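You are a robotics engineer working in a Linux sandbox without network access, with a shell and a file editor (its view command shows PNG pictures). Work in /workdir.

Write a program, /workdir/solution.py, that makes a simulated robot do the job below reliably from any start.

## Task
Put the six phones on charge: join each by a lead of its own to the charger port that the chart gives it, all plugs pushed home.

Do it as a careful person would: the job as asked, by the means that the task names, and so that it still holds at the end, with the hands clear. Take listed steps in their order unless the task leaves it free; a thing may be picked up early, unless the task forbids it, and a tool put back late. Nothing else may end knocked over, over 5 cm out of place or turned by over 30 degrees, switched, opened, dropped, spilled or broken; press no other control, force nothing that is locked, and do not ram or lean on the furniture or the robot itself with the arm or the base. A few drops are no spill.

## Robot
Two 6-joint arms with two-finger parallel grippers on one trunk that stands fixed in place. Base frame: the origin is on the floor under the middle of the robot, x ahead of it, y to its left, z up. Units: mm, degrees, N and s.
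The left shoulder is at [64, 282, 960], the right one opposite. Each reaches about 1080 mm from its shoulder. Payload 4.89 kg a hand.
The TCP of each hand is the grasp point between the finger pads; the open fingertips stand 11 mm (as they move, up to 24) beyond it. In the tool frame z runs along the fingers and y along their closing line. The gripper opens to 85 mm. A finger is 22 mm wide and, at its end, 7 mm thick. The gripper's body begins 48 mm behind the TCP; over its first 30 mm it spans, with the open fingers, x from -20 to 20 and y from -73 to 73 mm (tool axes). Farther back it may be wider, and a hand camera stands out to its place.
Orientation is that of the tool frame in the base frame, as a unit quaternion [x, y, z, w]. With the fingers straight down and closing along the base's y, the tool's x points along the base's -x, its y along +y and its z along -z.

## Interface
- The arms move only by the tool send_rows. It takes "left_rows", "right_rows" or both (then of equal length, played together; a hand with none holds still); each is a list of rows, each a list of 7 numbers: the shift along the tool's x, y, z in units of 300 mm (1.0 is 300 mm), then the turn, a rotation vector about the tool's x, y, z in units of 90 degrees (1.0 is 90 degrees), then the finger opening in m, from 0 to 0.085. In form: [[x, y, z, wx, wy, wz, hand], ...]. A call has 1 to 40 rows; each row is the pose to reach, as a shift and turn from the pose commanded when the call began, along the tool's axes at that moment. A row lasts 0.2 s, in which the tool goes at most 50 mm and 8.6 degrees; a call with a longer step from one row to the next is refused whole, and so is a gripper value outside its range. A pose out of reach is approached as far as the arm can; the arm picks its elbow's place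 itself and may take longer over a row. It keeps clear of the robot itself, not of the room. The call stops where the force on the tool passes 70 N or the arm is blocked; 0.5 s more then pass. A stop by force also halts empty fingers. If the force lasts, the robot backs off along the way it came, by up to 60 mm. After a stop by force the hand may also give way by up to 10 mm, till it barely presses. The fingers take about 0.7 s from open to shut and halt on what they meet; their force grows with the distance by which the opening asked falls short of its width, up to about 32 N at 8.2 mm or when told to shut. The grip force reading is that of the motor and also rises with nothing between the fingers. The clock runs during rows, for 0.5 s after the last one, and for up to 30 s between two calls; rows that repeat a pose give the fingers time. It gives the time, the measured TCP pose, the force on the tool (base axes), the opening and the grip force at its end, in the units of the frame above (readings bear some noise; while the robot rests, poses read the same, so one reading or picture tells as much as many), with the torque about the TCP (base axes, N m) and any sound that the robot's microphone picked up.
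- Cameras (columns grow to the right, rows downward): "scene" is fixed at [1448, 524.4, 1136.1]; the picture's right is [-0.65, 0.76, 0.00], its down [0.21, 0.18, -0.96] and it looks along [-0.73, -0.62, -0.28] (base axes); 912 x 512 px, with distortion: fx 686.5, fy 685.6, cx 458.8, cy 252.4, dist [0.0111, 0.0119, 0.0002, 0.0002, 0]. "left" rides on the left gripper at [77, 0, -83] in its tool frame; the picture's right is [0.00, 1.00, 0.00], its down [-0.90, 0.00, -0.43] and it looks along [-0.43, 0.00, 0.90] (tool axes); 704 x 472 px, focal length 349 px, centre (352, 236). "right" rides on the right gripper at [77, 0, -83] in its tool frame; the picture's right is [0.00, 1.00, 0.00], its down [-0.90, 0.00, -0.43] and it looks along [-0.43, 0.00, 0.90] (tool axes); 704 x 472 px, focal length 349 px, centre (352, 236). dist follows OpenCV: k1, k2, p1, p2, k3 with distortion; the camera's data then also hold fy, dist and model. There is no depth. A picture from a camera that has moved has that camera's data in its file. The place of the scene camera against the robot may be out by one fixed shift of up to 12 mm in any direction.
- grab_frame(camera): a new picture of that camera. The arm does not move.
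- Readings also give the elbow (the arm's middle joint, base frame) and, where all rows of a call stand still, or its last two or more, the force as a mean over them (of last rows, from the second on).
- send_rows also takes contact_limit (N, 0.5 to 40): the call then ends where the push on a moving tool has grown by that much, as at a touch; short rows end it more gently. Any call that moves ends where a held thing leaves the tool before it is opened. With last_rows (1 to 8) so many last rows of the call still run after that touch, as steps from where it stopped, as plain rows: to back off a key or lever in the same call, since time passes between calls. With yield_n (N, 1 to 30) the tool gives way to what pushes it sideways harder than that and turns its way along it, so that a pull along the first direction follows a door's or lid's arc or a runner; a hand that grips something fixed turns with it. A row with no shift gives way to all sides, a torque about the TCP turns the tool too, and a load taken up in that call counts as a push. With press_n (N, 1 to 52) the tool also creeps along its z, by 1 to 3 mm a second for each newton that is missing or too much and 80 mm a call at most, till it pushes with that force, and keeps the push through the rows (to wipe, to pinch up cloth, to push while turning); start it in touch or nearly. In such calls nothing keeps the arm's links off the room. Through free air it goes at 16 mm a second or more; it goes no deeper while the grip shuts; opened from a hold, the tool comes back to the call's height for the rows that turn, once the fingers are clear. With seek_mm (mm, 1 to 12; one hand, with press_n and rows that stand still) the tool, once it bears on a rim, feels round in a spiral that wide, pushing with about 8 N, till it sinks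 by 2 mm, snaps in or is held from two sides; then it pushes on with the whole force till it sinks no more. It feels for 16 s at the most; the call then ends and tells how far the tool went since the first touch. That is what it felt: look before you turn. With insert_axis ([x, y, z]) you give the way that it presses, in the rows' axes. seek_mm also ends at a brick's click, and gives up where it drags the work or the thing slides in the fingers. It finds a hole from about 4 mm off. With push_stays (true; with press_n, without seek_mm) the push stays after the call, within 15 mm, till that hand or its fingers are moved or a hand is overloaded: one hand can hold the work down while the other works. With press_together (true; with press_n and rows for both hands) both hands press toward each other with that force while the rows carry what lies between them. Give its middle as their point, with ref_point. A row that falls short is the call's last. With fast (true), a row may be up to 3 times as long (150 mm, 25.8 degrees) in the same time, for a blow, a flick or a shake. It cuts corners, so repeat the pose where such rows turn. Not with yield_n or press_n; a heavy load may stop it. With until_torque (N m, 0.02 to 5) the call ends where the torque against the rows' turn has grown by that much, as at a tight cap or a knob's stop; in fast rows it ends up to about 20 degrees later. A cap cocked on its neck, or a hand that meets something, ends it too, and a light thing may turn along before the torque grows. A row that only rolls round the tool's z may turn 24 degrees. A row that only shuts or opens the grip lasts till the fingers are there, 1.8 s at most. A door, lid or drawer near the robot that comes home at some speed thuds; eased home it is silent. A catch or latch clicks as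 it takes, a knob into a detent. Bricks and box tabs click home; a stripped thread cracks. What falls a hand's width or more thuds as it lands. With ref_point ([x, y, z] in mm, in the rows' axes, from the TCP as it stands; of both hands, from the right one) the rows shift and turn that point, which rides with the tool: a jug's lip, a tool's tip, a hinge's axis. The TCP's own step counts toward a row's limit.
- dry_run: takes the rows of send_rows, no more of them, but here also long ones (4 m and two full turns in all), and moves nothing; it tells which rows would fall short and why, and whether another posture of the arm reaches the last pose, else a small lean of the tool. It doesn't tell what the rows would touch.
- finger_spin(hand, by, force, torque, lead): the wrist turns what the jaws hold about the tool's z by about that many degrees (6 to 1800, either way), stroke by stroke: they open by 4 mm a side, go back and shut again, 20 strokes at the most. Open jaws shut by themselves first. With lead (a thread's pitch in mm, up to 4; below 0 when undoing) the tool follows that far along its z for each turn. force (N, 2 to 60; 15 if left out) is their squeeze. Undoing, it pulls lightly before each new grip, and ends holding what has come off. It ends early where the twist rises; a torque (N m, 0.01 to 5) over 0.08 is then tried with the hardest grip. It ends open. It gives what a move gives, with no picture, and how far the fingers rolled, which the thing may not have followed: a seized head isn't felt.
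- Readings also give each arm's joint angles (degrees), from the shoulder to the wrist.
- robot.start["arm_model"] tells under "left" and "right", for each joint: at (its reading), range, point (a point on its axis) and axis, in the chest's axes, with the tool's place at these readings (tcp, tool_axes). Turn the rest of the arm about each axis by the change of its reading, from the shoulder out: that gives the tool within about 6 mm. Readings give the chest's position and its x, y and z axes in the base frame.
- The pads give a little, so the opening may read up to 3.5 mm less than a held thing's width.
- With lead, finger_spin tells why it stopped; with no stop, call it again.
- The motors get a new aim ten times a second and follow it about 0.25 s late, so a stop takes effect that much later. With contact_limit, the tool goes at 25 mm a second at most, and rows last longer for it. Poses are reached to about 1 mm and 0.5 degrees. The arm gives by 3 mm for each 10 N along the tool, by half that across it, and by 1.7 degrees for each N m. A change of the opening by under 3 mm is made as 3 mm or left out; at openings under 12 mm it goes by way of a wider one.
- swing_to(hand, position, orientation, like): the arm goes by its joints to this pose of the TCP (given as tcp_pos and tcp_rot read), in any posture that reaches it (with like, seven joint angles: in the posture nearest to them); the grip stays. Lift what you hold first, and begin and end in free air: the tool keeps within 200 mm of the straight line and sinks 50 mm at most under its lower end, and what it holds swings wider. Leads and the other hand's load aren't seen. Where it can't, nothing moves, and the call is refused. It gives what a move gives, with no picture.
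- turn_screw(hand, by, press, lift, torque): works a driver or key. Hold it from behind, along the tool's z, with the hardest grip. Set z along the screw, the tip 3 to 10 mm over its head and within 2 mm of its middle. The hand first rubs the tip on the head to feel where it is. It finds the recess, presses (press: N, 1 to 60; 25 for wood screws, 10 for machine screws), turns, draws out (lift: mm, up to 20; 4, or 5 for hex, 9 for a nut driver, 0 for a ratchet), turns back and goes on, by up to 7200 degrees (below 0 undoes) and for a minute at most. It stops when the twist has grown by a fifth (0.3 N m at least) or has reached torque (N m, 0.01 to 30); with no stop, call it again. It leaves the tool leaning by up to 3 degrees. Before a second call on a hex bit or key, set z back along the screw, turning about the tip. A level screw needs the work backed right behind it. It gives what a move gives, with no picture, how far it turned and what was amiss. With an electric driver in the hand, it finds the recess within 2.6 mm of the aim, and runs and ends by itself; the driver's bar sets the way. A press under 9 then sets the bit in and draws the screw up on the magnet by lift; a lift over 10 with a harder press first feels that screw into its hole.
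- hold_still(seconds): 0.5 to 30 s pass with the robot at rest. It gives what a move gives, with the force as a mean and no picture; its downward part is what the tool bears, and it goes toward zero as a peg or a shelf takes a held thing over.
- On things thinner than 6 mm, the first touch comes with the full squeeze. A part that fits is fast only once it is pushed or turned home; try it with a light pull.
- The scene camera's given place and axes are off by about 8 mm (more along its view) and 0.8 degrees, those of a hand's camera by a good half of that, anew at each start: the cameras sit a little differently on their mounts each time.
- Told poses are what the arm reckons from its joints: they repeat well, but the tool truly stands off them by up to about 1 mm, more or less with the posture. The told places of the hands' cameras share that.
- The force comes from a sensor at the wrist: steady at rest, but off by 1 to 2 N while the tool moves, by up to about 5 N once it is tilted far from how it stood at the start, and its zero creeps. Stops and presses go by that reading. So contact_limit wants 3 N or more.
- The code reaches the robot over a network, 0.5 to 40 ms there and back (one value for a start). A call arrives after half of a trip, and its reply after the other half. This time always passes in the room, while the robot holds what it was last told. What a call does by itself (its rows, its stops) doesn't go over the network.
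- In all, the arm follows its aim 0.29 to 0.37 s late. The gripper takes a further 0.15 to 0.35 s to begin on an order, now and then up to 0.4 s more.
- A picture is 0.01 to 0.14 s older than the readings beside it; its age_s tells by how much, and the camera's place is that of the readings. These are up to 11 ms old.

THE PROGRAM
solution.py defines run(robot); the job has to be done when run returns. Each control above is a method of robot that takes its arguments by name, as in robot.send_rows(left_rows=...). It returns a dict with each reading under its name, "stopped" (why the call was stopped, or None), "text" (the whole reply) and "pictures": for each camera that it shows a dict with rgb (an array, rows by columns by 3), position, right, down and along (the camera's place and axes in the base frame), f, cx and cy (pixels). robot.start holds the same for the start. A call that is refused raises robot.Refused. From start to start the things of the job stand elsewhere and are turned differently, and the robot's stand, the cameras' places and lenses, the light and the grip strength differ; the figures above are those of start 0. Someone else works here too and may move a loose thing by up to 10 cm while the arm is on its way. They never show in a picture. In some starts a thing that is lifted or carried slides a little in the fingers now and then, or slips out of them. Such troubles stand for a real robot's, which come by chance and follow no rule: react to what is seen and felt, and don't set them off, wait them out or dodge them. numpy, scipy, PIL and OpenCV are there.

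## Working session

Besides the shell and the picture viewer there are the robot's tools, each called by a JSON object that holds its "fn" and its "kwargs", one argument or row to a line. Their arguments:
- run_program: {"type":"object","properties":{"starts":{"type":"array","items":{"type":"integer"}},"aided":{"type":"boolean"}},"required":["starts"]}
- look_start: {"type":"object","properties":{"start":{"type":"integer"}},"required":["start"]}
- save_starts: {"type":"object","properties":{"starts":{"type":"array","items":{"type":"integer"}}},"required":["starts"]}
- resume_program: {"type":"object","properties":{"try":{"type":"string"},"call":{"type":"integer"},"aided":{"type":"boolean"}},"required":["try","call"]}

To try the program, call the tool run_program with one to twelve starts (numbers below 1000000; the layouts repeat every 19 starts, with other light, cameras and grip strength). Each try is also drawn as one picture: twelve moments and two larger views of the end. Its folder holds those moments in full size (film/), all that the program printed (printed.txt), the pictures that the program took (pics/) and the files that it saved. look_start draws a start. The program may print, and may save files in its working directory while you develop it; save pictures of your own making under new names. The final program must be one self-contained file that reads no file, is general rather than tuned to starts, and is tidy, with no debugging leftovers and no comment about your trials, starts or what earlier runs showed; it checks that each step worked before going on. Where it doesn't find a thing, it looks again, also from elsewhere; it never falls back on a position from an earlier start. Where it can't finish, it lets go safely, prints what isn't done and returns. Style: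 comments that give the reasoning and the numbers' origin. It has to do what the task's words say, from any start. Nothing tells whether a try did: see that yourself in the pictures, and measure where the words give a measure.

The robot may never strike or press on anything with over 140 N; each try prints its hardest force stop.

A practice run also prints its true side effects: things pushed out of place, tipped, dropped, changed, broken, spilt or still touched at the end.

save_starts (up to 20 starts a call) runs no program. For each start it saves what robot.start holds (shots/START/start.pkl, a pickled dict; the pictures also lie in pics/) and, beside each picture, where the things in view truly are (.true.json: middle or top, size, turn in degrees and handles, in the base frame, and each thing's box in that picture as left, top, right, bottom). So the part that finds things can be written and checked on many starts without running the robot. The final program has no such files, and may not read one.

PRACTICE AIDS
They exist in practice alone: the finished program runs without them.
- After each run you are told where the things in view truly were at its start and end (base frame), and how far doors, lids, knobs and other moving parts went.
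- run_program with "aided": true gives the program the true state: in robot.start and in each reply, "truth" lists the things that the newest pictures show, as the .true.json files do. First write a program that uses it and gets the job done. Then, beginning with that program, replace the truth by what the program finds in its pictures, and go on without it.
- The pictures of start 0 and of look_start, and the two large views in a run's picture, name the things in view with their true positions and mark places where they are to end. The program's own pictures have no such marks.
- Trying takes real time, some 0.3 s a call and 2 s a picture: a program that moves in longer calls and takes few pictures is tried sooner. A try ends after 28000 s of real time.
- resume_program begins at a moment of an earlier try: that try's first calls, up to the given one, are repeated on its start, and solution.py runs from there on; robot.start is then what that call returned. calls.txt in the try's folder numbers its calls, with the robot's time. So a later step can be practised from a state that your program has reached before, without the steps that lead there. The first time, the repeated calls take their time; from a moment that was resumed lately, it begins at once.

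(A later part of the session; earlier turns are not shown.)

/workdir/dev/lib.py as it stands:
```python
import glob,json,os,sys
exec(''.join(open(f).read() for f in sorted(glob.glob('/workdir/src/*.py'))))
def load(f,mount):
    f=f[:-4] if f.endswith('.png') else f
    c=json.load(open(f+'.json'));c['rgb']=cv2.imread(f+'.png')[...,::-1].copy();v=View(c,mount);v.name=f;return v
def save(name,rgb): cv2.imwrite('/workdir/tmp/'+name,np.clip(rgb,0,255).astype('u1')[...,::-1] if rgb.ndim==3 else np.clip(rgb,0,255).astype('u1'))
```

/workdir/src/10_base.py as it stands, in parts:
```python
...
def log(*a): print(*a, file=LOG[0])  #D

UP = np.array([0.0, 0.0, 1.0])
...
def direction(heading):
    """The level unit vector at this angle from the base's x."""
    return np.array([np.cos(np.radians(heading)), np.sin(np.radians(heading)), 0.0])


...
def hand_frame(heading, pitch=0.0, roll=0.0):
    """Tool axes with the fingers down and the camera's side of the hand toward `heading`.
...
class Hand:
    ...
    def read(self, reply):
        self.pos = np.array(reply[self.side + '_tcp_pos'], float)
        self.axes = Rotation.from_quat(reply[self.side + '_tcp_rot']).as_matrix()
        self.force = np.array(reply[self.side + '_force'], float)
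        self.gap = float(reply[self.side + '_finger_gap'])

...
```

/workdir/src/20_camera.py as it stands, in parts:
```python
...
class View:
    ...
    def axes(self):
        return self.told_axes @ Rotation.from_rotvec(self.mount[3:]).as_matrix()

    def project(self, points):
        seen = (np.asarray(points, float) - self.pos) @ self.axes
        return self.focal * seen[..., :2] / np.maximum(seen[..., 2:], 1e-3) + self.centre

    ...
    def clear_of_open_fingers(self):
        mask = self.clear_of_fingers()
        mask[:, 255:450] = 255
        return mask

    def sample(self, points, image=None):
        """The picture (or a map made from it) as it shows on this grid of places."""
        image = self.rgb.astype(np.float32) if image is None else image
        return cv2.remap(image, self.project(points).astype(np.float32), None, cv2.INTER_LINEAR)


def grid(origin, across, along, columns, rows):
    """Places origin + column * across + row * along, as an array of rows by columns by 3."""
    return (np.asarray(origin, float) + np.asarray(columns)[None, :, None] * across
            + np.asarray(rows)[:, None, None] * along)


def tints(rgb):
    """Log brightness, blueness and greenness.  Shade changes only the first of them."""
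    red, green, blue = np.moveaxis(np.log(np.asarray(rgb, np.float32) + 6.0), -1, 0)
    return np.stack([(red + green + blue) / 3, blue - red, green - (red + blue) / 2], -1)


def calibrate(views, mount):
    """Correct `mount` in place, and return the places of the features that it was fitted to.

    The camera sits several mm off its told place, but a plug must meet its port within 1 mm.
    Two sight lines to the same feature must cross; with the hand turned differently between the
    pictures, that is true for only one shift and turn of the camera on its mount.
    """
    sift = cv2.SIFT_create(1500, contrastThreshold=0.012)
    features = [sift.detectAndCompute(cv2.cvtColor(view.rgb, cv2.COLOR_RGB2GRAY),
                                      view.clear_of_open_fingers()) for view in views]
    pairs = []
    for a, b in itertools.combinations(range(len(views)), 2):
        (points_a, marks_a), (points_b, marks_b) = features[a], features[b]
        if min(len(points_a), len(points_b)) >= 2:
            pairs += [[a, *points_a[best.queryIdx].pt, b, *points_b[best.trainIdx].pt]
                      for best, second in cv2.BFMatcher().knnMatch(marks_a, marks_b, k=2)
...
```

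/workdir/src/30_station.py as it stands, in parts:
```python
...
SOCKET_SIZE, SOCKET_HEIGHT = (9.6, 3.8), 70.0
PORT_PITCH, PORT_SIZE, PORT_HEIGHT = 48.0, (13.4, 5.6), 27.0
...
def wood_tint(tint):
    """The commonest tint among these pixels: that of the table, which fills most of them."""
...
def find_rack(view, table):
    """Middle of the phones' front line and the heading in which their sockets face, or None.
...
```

View /workdir/tmp/m.jpg

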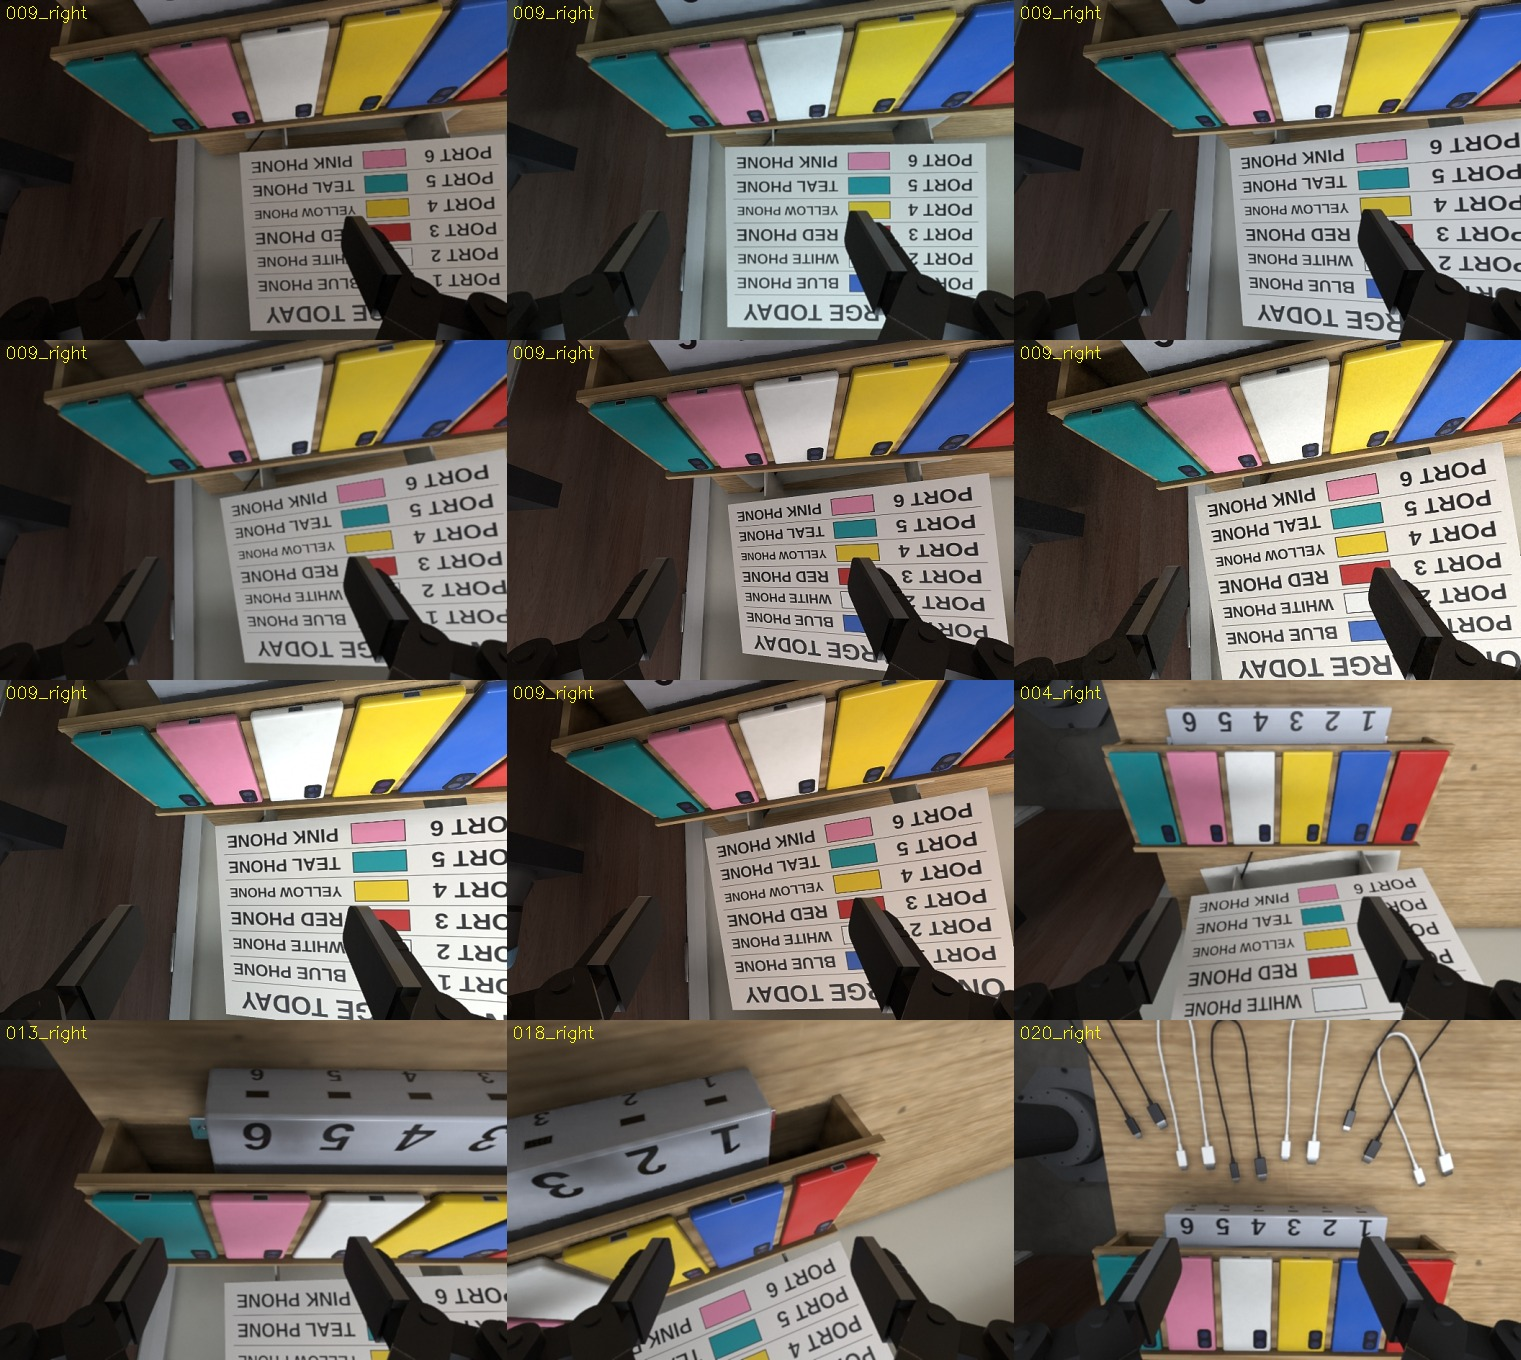

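```bash
cd /workdir; cat > dev/t_cal.py <<'E'
exec(open('dev/lib.py').read())
np.set_printoptions(precision=2)
out={}
for s in range(8):
    m=np.zeros(6);vs=[load(f,m) for f in sorted(glob.glob(f'runs/012_start{s}/pics/*_right.png'))[1:]]
    t=time.time();P=calibrate(vs[:8],m);t=time.time()-t
    c,h=find_rack(vs[0],740)
    z=P[(P[:,1]>c[1]+60)&(P[:,0]>600)&(abs(P[:,2]-740)<30),2];hh,e=np.histogram(z,np.arange(735,752,1.))
    top=P[(P[:,1]>c[1]+10)&(P[:,1]<c[1]+45)&(abs(P[:,2]-783)<4),2]
    C=P[(P[:,2]>835)&(P[:,2]<1200)&(P[:,1]<c[1]-130)&(P[:,1]>c[1]-400)&(P[:,0]>550)&(P[:,0]<1150)]
    A=np.c_[C[:,0]-800,C[:,2]-1000,np.ones(len(C))];k=np.ones(len(C),bool)
    for lim in (40,20,8,3,3):
        w=np.linalg.lstsq(A[k],C[k,1]-c[1],rcond=None)[0];k=abs(A@w-C[:,1]+c[1])<lim
    print(s,'%.1fs'%t,hh,'top %.2f'%np.median(top),'chart',len(C),k.sum(),w,'x',C[k,0].min().round(),C[k,0].max().round(),'z',C[k,2].min().round(),C[k,2].max().round())
    m2=m.copy();calibrate(vs,m)
    out[s]=m2
pickle.dump(out,open('tmp/mounts.pkl','wb'))
E
python3 dev/t_cal.py
```

```text
calibration 3712 1109 [-1.3   0.01 -6.36] [ 5.52 -0.    4.78] median px 0.17
rack (0.5708098411560059, (array([ 795.69, -124.33,  815.  ]), np.float64(90.0)))
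0 1.0s [0 0 0 0 1 1 6 4 2 0 1 0 0 1 0 0] top 785.65 chart 246 228 [  -0.07   -0.27 -292.5 ] x 690.0 1025.0 z 839.0 1006.0
calibration 6403 1885 [-1.23 -0.07 -6.62] [5.14 0.   4.89] median px 0.18
calibration 3544 1170 [ 1.36  1.91 -2.11] [-1.25  0.8   0.8 ] median px 0.17
rack (0.5992392301559448, (array([ 795.66, -172.03,  815.  ]), np.float64(90.0)))
1 1.0s [0 0 0 0 1 0 0 1 0 0 1 0 0 2 2 1] top 784.61 chart 285 274 [  -0.14   -0.27 -286.38] x 659.0 1019.0 z 841.0 1006.0
calibration 6279 1965 [ 1.24  1.94 -1.84] [-0.85  1.31  0.49] median px 0.19
calibration 3511 1098 [-2.09  2.77 -0.3 ] [-1.33  2.28  1.41] median px 0.20
rack (0.578701376914978, (array([ 795.91, -171.28,  815.  ]), np.float64(90.0)))
2 1.0s [0 0 0 1 3 4 1 1 3 0 1 2 0 1 0 0] top 785.41 chart 273 257 [   0.12   -0.27 -249.62] x 653.0 992.0 z 840.0 1009.0
calibration 6365 1916 [-1.86  2.33 -0.35] [-1.93  1.46  1.91] median px 0.21
calibration 3149 1134 [-1.31 -0.49 -1.73] [-0.96  0.62  3.05] median px 0.22
rack (0.5851624011993408, (array([ 795.29, -124.09,  815.  ]), np.float64(90.0)))
3 1.0s [0 1 1 1 1 6 6 3 1 2 1 3 5 1 2 0] top 784.61 chart 270 259 [   0.16   -0.27 -285.39] x 662.0 1025.0 z 841.0 1011.0
calibration 5861 1908 [-1.37 -0.66 -1.49] [-1.    0.75  3.2 ] median px 0.22
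calibration 3123 1154 [-0.24 -0.72 -5.62] [ 0.79 -2.59  0.88] median px 0.17
rack (0.5581083297729492, (array([ 796.06, -219.95,  815.  ]), np.float64(90.0)))
4 0.9s [0 0 1 0 0 2 9 3 5 0 1 0 1 1 2 0] top 784.70 chart 182 172 [   0.22   -0.27 -313.03] x 639.0 997.0 z 840.0 969.0
calibration 5721 2157 [-0.29 -1.34 -5.27] [ 0.41 -2.97  1.14] median px 0.20
calibration 2743 965 [-5.3  -3.45  0.48] [ 4.37 -0.55 -3.23] median px 0.30
rack (0.5937191247940063, (array([ 795.51, -123.76,  815.  ]), np.float64(90.0)))
5 1.1s [0 0 0 0 0 0 1 3 4 4 1 1 0 1 3 0] top 784.88 chart 272 267 [   0.05   -0.27 -235.79] x 624.0 983.0 z 839.0 1008.0
calibration 5107 1731 [-5.35 -3.77  0.83] [ 4.4  -0.52 -3.21] median px 0.30
calibration 2843 962 [ 3.19 -2.53 13.1 ] [-3.42  1.31 -2.79] median px 0.18
rack (0.5705989599227905, (array([ 795.59, -170.97,  815.  ]), np.float64(90.0)))
6 0.9s [0 0 0 0 0 3 5 0 0 1 1 1 0 1 0 0] top 786.33 chart 234 218 [   0.09   -0.27 -242.78] x 640.0 983.0 z 840.0 1008.0
calibration 5199 1721 [ 3.53 -2.35 12.38] [-4.05  0.68 -2.83] median px 0.19
calibration 2709 920 [-0.15  0.83  5.55] [ 2.16  3.7  -4.35] median px 0.18
rack (0.571080207824707, (array([ 793.55, -123.9 ,  815.  ]), np.float64(90.0)))
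7 1.0s [0 0 0 0 0 0 0 0 0 1 0 0 0 0 0 0] top 784.50 chart 246 234 [   0.08   -0.26 -268.64] x 674.0 991.0 z 839.0 1008.0
calibration 5206 1626 [0.15 1.12 5.46] [ 2.64  3.63 -4.96] median px 0.20
```

```bash
cd /workdir; cat > dev/t_arm.py <<'E'
exec(open('dev/lib.py').read())
S=np.array([60,-420,960.])
def skel(pos,axes):
    wrist=pos-242*axes[:,2]-S
    b=np.degrees(np.arctan2(wrist[1],wrist[0])-np.arcsin(133.8/np.hypot(*wrist[:2])));o=direction(b);l=direction(b+90)
    link=np.array([-axes[2,2],axes[:,2]@o]);link*=100/np.linalg.norm(link)
    r,z=wrist@o-link[0],wrist[2]-link[1];d=np.hypot(r,z)
    a=np.arctan2(z,r)+np.arccos(min(1,(425**2+d*d-392.2**2)/(2*425*d)))
    return S+7*l+425*(np.cos(a)*o+np.sin(a)*UP),S+7*l+r*o+z*UP,l,d
def dist(P,a,b,y0): return (P[1]-y0-(a*(P[0]-800)-0.27*(P[2]-1000)+b))/np.sqrt(1+a*a+.073)
def report(name,pos,pitch,roll,ch):
    while skel(pos,hand_frame(90,pitch,roll))[3]>810: roll+=2
    E,W,l,d=skel(np.array(pos),hand_frame(90,pitch,roll));k=(620-E[0])/(W[0]-E[0]);Q=E+k*(W-E)
    print(name,'roll',roll,'W',W,'dW %.0f'%dist(W,*ch),'forearm at x=620',Q,'d %.0f'%dist(Q,*ch))
for s,ch in [(5,(.05,-236,-124)),(6,(.09,-243,-171)),(2,(.12,-250,-171))]:
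    print(s);y=ch[2]
    report('survey',np.array([960.8,y+52,850]),20,0,ch)
    report('survey2',np.array([800.8,y+52,850]),10,0,ch)
    for x in (677,833,911): report('phone',np.array([x,y+12,831]),0,0,ch)
    report('red',np.array([983,y+17,822]),0,28,ch)
    for p in (0,10,20): report('port1 %d'%p,np.array([915,y+62,788]),p,0,ch)
E
python3 dev/t_arm.py; cat runs/012_start5/calls.txt | tail -3 | cut -c1-300
```

```text
5
survey roll 8 W [ 850.8 -294.7 1056.2] dW 75 forearm at x=620 [ 620.  -329.2 1067.9] d 56
survey2 roll 0 W [ 731.5 -259.8 1084.4] dW 122 forearm at x=620 [ 620.  -285.3 1130.8] d 115
phone roll 0 W [ 614.1 -260.7 1073. ] dW 124 forearm at x=620 [ 620.  -259.1 1068.7] d 124
phone roll 0 W [ 762.7 -257.4 1073. ] dW 120 forearm at x=620 [ 620.  -289.  1123.3] d 109
phone roll 0 W [ 838.  -256.1 1073. ] dW 117 forearm at x=620 [ 620.  -300.  1084.8] d 89
red roll 28 W [ 809.6 -249.8  989.6] dW 103 forearm at x=620 [ 620. -291. 1054.] d 89
port1 0 roll 4 W [ 833.8 -210.  1022.7] dW 149 forearm at x=620 [ 620.  -266.  1046.7] d 111
port1 10 roll 0 W [ 843.2 -248.6 1022.7] dW 111 forearm at x=620 [ 620.  -295.4 1047.5] d 83
port1 20 roll 0 W [ 836.9 -286.  1009.5] dW 72 forearm at x=620 [ 620.  -321.4 1055.8] d 60
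6
survey roll 4 W [ 857.9 -337.4 1066.5] dW 86 forearm at x=620 [ 620.  -359.9 1069.9] d 86
survey2 roll 0 W [ 723.  -302.5 1085.4] dW 136 forearm at x=620 [ 620.  -319.7 1132. ] d 141
phone roll 0 W [ 604.1 -303.1 1073. ] dW 143 forearm at x=620 [ 620.  -299.9 1060.8] d 141
phone roll 0 W [ 754.6 -300.2 1073. ] dW 132 forearm at x=620 [ 620.  -322.  1126.3] d 137
phone roll 0 W [ 830.6 -299.1 1073. ] dW 127 forearm at x=620 [ 620.  -330.2 1101.9] d 123
red roll 28 W [ 802.2 -293.3  989.2] dW 113 forearm at x=620 [ 620.  -322.6 1062.1] d 120
port1 0 roll 0 W [ 842.4 -253.2 1030. ] dW 159 forearm at x=620 [ 620.  -298.6 1054.5] d 141
port1 10 roll 0 W [ 835.8 -291.7 1023.6] dW 121 forearm at x=620 [ 620.  -325.4 1066.6] d 118
port1 20 roll 0 W [ 829.5 -328.7 1011.4] dW 82 forearm at x=620 [ 620.  -351.6 1068.4] d 93
2
survey roll 4 W [ 857.9 -337.4 1066.5] dW 91 forearm at x=620 [ 620.  -359.9 1069.9] d 97
survey2 roll 0 W [ 723.  -302.5 1085.4] dW 145 forearm at x=620 [ 620.  -319.7 1132. ] d 152
phone roll 0 W [ 604.1 -303.1 1073. ] dW 155 forearm at x=620 [ 620.  -299.9 1060.8] d 153
phone roll 0 W [ 754.6 -300.2 1073. ] dW 140 forearm at x=620 [ 620.  -322.  1126.3] d 148
phone roll 0 W [ 830.6 -299.1 1073. ] dW 132 forearm at x=620 [ 620.  -330.2 1101.9] d 134
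red roll 28 W [ 802.2 -293.3  989.2] dW 119 forearm at x=620 [ 620.  -322.6 1062.1] d 131
port1 0 roll 0 W [ 842.4 -253.2 1030. ] dW 164 forearm at x=620 [ 620.  -298.6 1054.5] d 152
port1 10 roll 0 W [ 835.8 -291.7 1023.6] dW 126 forearm at x=620 [ 620.  -325.4 1066.6] d 130
port1 20 roll 0 W [ 829.5 -328.7 1011.4] dW 88 forearm at x=620 [ 620.  -351.6 1068.4] d 105
21 25.4 s grab_frame
22 27.1 s send_rows
23 27.1 s grab_frame
```

```bash
cd /workdir
cat >> src/30_station.py <<'E'

def find_hole(views, guess, heading, size, reach):
    """Middle of the dark opening of this size on an upright face near `guess`, and its contrast.

    Each picture is laid onto trial faces.  Only on the true one do they all show, at the same
    place, a box that is darker than each of its four borders.  `reach` bounds the search across,
    ahead and up.
    """
    step, border = 0.25, 1.5
    across, ahead = direction(heading - 90), direction(heading)
    width, height, rim = (int(round(length / step)) | 1 for length in (*size, border))
    aside, above = (width + rim) // 2, (height + rim) // 2
    pad_x, pad_z = aside + rim, above + rim
    columns = np.arange(-int(reach[0] / step) - pad_x, int(reach[0] / step) + pad_x + 1) * step
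    rows = np.arange(-int(reach[2] / step) - pad_z, int(reach[2] / step) + pad_z + 1) * step
    maps = [np.log(view.rgb.max(2).astype(np.float32) + 4) for view in views]
    best = (guess, 0.0)
    for depth in np.arange(-reach[1], reach[1] + step, step):
        places = grid(guess + depth * ahead, across, UP, columns, rows)
        total = 0
        for view, brightness in zip(views, maps):
            face = view.sample(places, brightness)
            box, upright, level = (cv2.blur(face, shape) for shape in
                                   ((width, height), (rim, height), (width, rim)))
            borders = np.array([np.roll(upright, aside, 1), np.roll(upright, -aside, 1),
                                np.roll(level, above, 0), np.roll(level, -above, 0)])
            total = total + (borders.mean(0) + borders.min(0)) / 2 - box
        total = total[pad_z:-pad_z, pad_x:-pad_x] / len(views)
        _, contrast, _, (column, row) = cv2.minMaxLoc(total)
        if contrast > best[1]:
            best = (places[row + pad_z, column + pad_x], contrast)
    return best


def good_views(views, point, heading):
    """Those of the views that show an opening here from near by and from its front."""
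    chosen = []
    for view in views:
        sight = view.pos - point
        column, row = view.project(point).round().astype(int)
        rows, columns = view.rgb.shape[:2]
        if (np.linalg.norm(sight) < 290 and sight @ direction(heading) > 0.4 * np.linalg.norm(sight)
                and 25 < column < columns - 25 and 15 < row < rows - 15
                and view.clear_of_open_fingers()[row + 5, column]):
            chosen.append(view)
    return chosen

E
cat > dev/t_hole.py <<'E'
exec(open('dev/lib.py').read())
np.set_printoptions(precision=2)
for s in range(8):
    m=np.zeros(6);vs=[load(f,m) for f in sorted(glob.glob(f'runs/012_start{s}/pics/*_right.png'))[1:]]
    P=calibrate(vs[:8],m);c,h=find_rack(vs[0],740);c[2]=740;t=time.time()
    for kind,pitch,ah,z,size in (('port',48,48,27,PORT_SIZE),('sock',78,0,70,SOCKET_SIZE)):
        R=[]
        for k in range(6):
            g=c+direction(h-90)*(k-2.5)*pitch+direction(h)*ah+z*UP;gv=good_views(vs[:8],g,h)
            p,q=find_hole(gv,g,h,size,(6,6,5));R.append([p[0]-795.7-(k-2.5)*pitch,p[1],p[2],q,len(gv)])
        R=np.array(R);print(' ',s,kind,'x',R[:,0],'y',R[:,1].round(1),'z',R[:,2],'q',R[:,3].min().round(2),R[:,4].astype(int))
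print(time.time()-t)
E
python3 dev/t_hole.py | grep -v "^rack\|^calib"; sed -i 's/cv2.SIFT_create(1500, contrastThreshold=0.012)/cv2.SIFT_create(1500, 3, 0.012, 10, 1.6, True)/' src/20_camera.py; python3 dev/t_hole.py | grep -v "^rack"
```

```text
  0 port x [-1.01 -1.01 -1.01 -1.26 -1.26 -1.26] y [-77.8 -77.8 -77.8 -77.6 -77.6 -77.6] z [768.   768.   768.   768.25 768.25 768.25] q 0.86 [2 2 2 2 2 2]
  0 sock x [-0.76 -0.76 -1.01  0.24 -1.26  1.24] y [-125.6 -125.3 -125.6 -130.1 -125.8 -130.1] z [811.25 811.25 811.25 808.75 811.25 809.  ] q 0.49 [2 4 4 1 2 1]
  1 port x [-0.54 -0.79 -0.54 -0.79 -0.54 -0.54] y [-126.5 -126.8 -127.3 -127.  -126.8 -127.3] z [767.5  767.25 766.75 766.75 767.25 766.75] q 0.98 [2 2 2 2 2 2]
  1 sock x [-0.54 -0.79 -0.54 -0.54 -0.54  0.96] y [-174.8 -175.  -175.3 -175.5 -175.5 -178. ] z [810.25 810.25 810.   810.   810.   808.75] q 0.53 [2 4 4 4 2 1]
  2 port x [-1.04 -0.79 -0.79 -1.04 -1.04 -1.29] y [-127.5 -126.8 -126.8 -127.3 -126.8 -126.3] z [766.25 767.25 767.25 766.5  767.   767.5 ] q 0.86 [2 2 2 2 2 2]
  2 sock x [-0.54 -0.54 -0.79 -0.79 -1.04  0.21] y [-174.8 -174.5 -174.5 -175.  -174.8 -177.3] z [810.   810.25 810.   809.75 810.   808.25] q 0.48 [3 4 4 4 2 1]
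  3 port x [-1.16 -0.91 -0.66 -0.91 -0.91 -0.66] y [-77.3 -77.6 -77.8 -77.1 -77.1 -77.3] z [766.5  766.25 766.   766.75 766.75 766.5 ] q 0.81 [2 2 2 2 2 2]
  3 sock x [-0.41 -0.91 -0.91  0.84 -0.66  2.34] y [-124.3 -125.3 -125.6 -130.1 -125.6 -130.1] z [810.5  809.75 809.75 807.5  809.75 807.25] q 0.48 [2 4 4 1 2 1]
  4 port x [-0.14 -0.64 -0.89 -0.64 -0.39 -0.64] y [-175.7 -176.4 -176.2 -176.9 -176.4 -175.9] z [768.25 767.   767.25 766.5  766.75 767.25] q 1.06 [2 2 2 2 2 2]
  4 sock x [-0.89 -0.39 -0.39 -0.39 -0.39  0.36] y [-225.9 -225.2 -225.2 -224.7 -224.2 -225.9] z [809.75 810.   809.75 809.75 810.   808.75] q 0.61 [2 4 4 4 2 1]
  5 port x [-0.19 -0.44 -0.44  0.31 -0.44 -0.19] y [-76.5 -77.  -77.  -79.5 -76.5 -77.3] z [767.   766.5  766.75 763.75 767.   766.25] q 0.7 [2 2 2 1 2 2]
  5 sock x [-0.44 -0.69 -0.44 -0.44 -0.44  2.56] y [-124.5 -125.3 -125.3 -124.5 -125.3 -129.8] z [809.75 809.5  809.75 810.   810.   807.5 ] q 0.45 [2 4 4 2 2 1]
  6 port x [-0.11 -0.11 -0.11 -0.11  0.14  0.14] y [-127.7 -127.5 -127.7 -128.  -128.2 -128. ] z [766.75 767.25 767.   767.   766.75 767.25] q 0.97 [2 2 2 2 2 2]
  6 sock x [ 0.64 -0.36 -0.11 -0.11  0.14  0.64] y [-174.5 -176.5 -175.  -174.7 -176.5 -177. ] z [810.25 809.5  810.5  810.75 810.25 810.  ] q 0.57 [3 3 5 3 2 1]
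  7 port x [-2.65 -2.4  -2.15 -1.4  -1.9  -1.9 ] y [-78.7 -78.7 -78.7 -80.9 -78.4 -78.2] z [765.5  765.5  765.5  763.   765.25 765.75] q 0.74 [2 2 2 1 2 2]
  7 sock x [-1.9  -1.9  -2.15 -2.15 -1.9   0.35] y [-125.4 -125.7 -125.7 -126.4 -126.7 -129.9] z [809.5  809.5  809.5  809.   809.   806.75] q 0.4 [3 4 4 2 2 1]
0.8710060119628906
calibration 3769 1105 [-1.3  -0.11 -6.34] [5.04 0.33 4.87] median px 0.17
  0 port x [-1.01 -1.01 -1.01 -1.01 -1.26 -1.01] y [-78.  -78.2 -78.  -77.2 -77.2 -77.7] z [767.75 767.5  767.75 768.75 768.75 768.  ] q 0.86 [2 2 2 2 2 2]
  0 sock x [-0.76 -0.76 -1.01 -1.01 -1.26  1.49] y [-125.7 -125.5 -125.5 -125.5 -125.5 -130.2] z [811.25 811.25 811.25 811.25 811.5  809.  ] q 0.49 [2 4 4 2 2 1]
calibration 3614 1192 [ 1.3   1.83 -2.1 ] [-1.68  1.32  0.84] median px 0.17
  1 port x [-0.6 -0.6 -0.6 -0.6 -0.6 -0.6] y [-127. -127. -127. -127. -127. -127.] z [767.   767.   767.25 767.   767.   767.25] q 0.98 [2 2 2 2 2 2]
  1 sock x [-0.85 -0.6  -0.6  -0.6  -0.6   0.9 ] y [-175.5 -175.2 -175.5 -175.2 -175.2 -177.7] z [810.   810.25 810.   810.25 810.25 809.  ] q 0.52 [2 4 4 4 2 1]
calibration 3271 1058 [-1.94  2.73 -0.69] [-2.21  2.37  1.43] median px 0.23
  2 port x [-0.64 -0.64 -0.64 -0.89 -0.89 -1.14] y [-127.  -127.  -126.8 -127.  -126.5 -126.3] z [767.   767.   767.25 767.   767.5  767.5 ] q 0.86 [2 2 2 2 2 2]
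  2 sock x [-1.39 -0.64 -0.64 -0.64 -0.89  0.11] y [-176.5 -175.  -174.8 -174.5 -174.3 -176.8] z [809.25 810.25 810.25 810.25 810.5  808.75] q 0.48 [2 4 4 4 2 1]
calibration 3202 1089 [-1.19 -0.54 -1.67] [-1.23  0.78  3.06] median px 0.20
  3 port x [-0.54 -0.79 -0.54 -0.79 -0.54 -0.79] y [-76.8 -77.6 -77.6 -77.3 -77.3 -76.8] z [767.25 766.25 766.5  766.5  766.5  767.25] q 0.82 [2 2 2 2 2 2]
  3 sock x [-0.54 -0.79 -0.79  0.96 -0.54  2.21] y [-124.8 -125.6 -125.6 -130.1 -125.3 -129.8] z [810.25 809.75 809.75 807.5  810.   807.5 ] q 0.48 [2 4 4 1 2 1]
calibration 2874 1112 [-0.25 -0.65 -5.47] [ 0.83 -2.18  0.82] median px 0.17
  4 port x [-0.15 -0.65 -0.65 -0.4  -0.4  -0.65] y [-176.1 -176.8 -176.3 -177.1 -176.6 -175.8] z [768.   766.75 767.25 766.5  766.75 767.5 ] q 1.04 [2 2 2 2 2 2]
  4 sock x [-0.65 -0.15 -0.15 -0.15 -0.15  0.6 ] y [-226.1 -225.3 -225.3 -224.8 -224.3 -226.1] z [809.75 810.   809.75 809.75 810.   808.75] q 0.6 [2 4 4 4 2 1]
calibration 2729 923 [-4.99 -2.86  0.66] [ 5.38 -0.77 -3.44] median px 0.31
  5 port x [-0.39 -0.14 -0.14  0.61 -0.39 -0.14] y [-77.3 -77.1 -77.6 -80.1 -76.8 -77.3] z [766.5  767.   766.5  763.5  767.25 766.75] q 0.72 [2 2 2 1 2 2]
  5 sock x [ 0.11 -0.39 -0.14 -0.39 -0.14  1.36] y [-124.3 -125.3 -125.3 -124.8 -125.6 -128.1] z [810.25 809.75 810.   810.25 810.   808.75] q 0.47 [2 4 4 2 2 1]
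calibration 2796 1000 [ 3.34 -2.44 13.  ] [-3.68  1.57 -2.84] median px 0.17
  6 port x [0.04 0.04 0.04 0.04 0.29 0.29] y [-127.7 -127.7 -127.7 -128.  -128.2 -127.7] z [767.   767.   767.25 767.25 767.   767.75] q 0.98 [2 2 2 2 2 2]
  6 sock x [ 0.54 -0.21  0.04  0.29  0.29  2.04] y [-175.2 -176.5 -175.  -175.  -176.2 -179. ] z [810.   809.75 810.75 810.75 810.5  809.25] q 0.59 [3 3 5 3 2 1]
calibration 2553 908 [-0.06  0.82  5.42] [ 1.63  4.   -4.41] median px 0.16
  7 port x [-2.32 -2.07 -1.82 -1.32 -1.82 -1.82] y [-78.6 -78.6 -78.6 -80.6 -77.8 -78.1] z [765.75 765.75 765.75 763.5  766.25 766.  ] q 0.77 [2 2 2 1 2 2]
  7 sock x [-2.32 -1.82 -2.07 -1.82 -1.82  0.43] y [-126.1 -125.8 -126.3 -126.1 -126.3 -129.8] z [809.25 809.5  809.25 809.25 809.25 807.  ] q 0.41 [3 4 4 2 2 1]
0.8237059116363525
```

```bash
cd /workdir
cat > dev/t_feat.py <<'E'
exec(open('dev/lib.py').read())
rows=[]
for s in (3,5):
    m=np.zeros(6);vs=[load(f,m) for f in sorted(glob.glob(f'runs/012_start{s}/pics/*_right.png'))[1:]]
    calibrate(vs[:8],m);v=vs[7]
    G=grid([0,0,746],np.array([1,0,0]),np.array([0,-1,0]),np.arange(540,1070,1.),np.arange(-220,90,1.))
    o=v.sample(G);t=tints(o);w=wood_tint(t);print(w)
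    g=lambda a:np.dstack([a]*3)
    rows.append(np.hstack([o,g(128+120*(t[...,0]-w[0])),g(64+250*(t[...,1]-w[1]))]))
    v=vs[10];G=grid([0,0,746],np.array([1,0,0]),np.array([0,-1,0]),np.arange(820,1085,.5),np.arange(-80,75,.5))
    o=v.sample(G);t=tints(o);w=wood_tint(t);print(w)
    rows.append(np.hstack([o,g(128+120*(t[...,0]-w[0])),g(64+250*(t[...,1]-w[1]))]))
save('m.jpg',np.vstack(rows))
E
python3 dev/t_feat.py | tail -4
```

```text
[ 5.  -0.4  0. ]
calibration 2729 923 [-5.  -2.9  0.7] [ 5.4 -0.8 -3.4] median px 0.31
[ 5.2 -0.4  0.1]
[ 5.2 -0.4  0.1]
```

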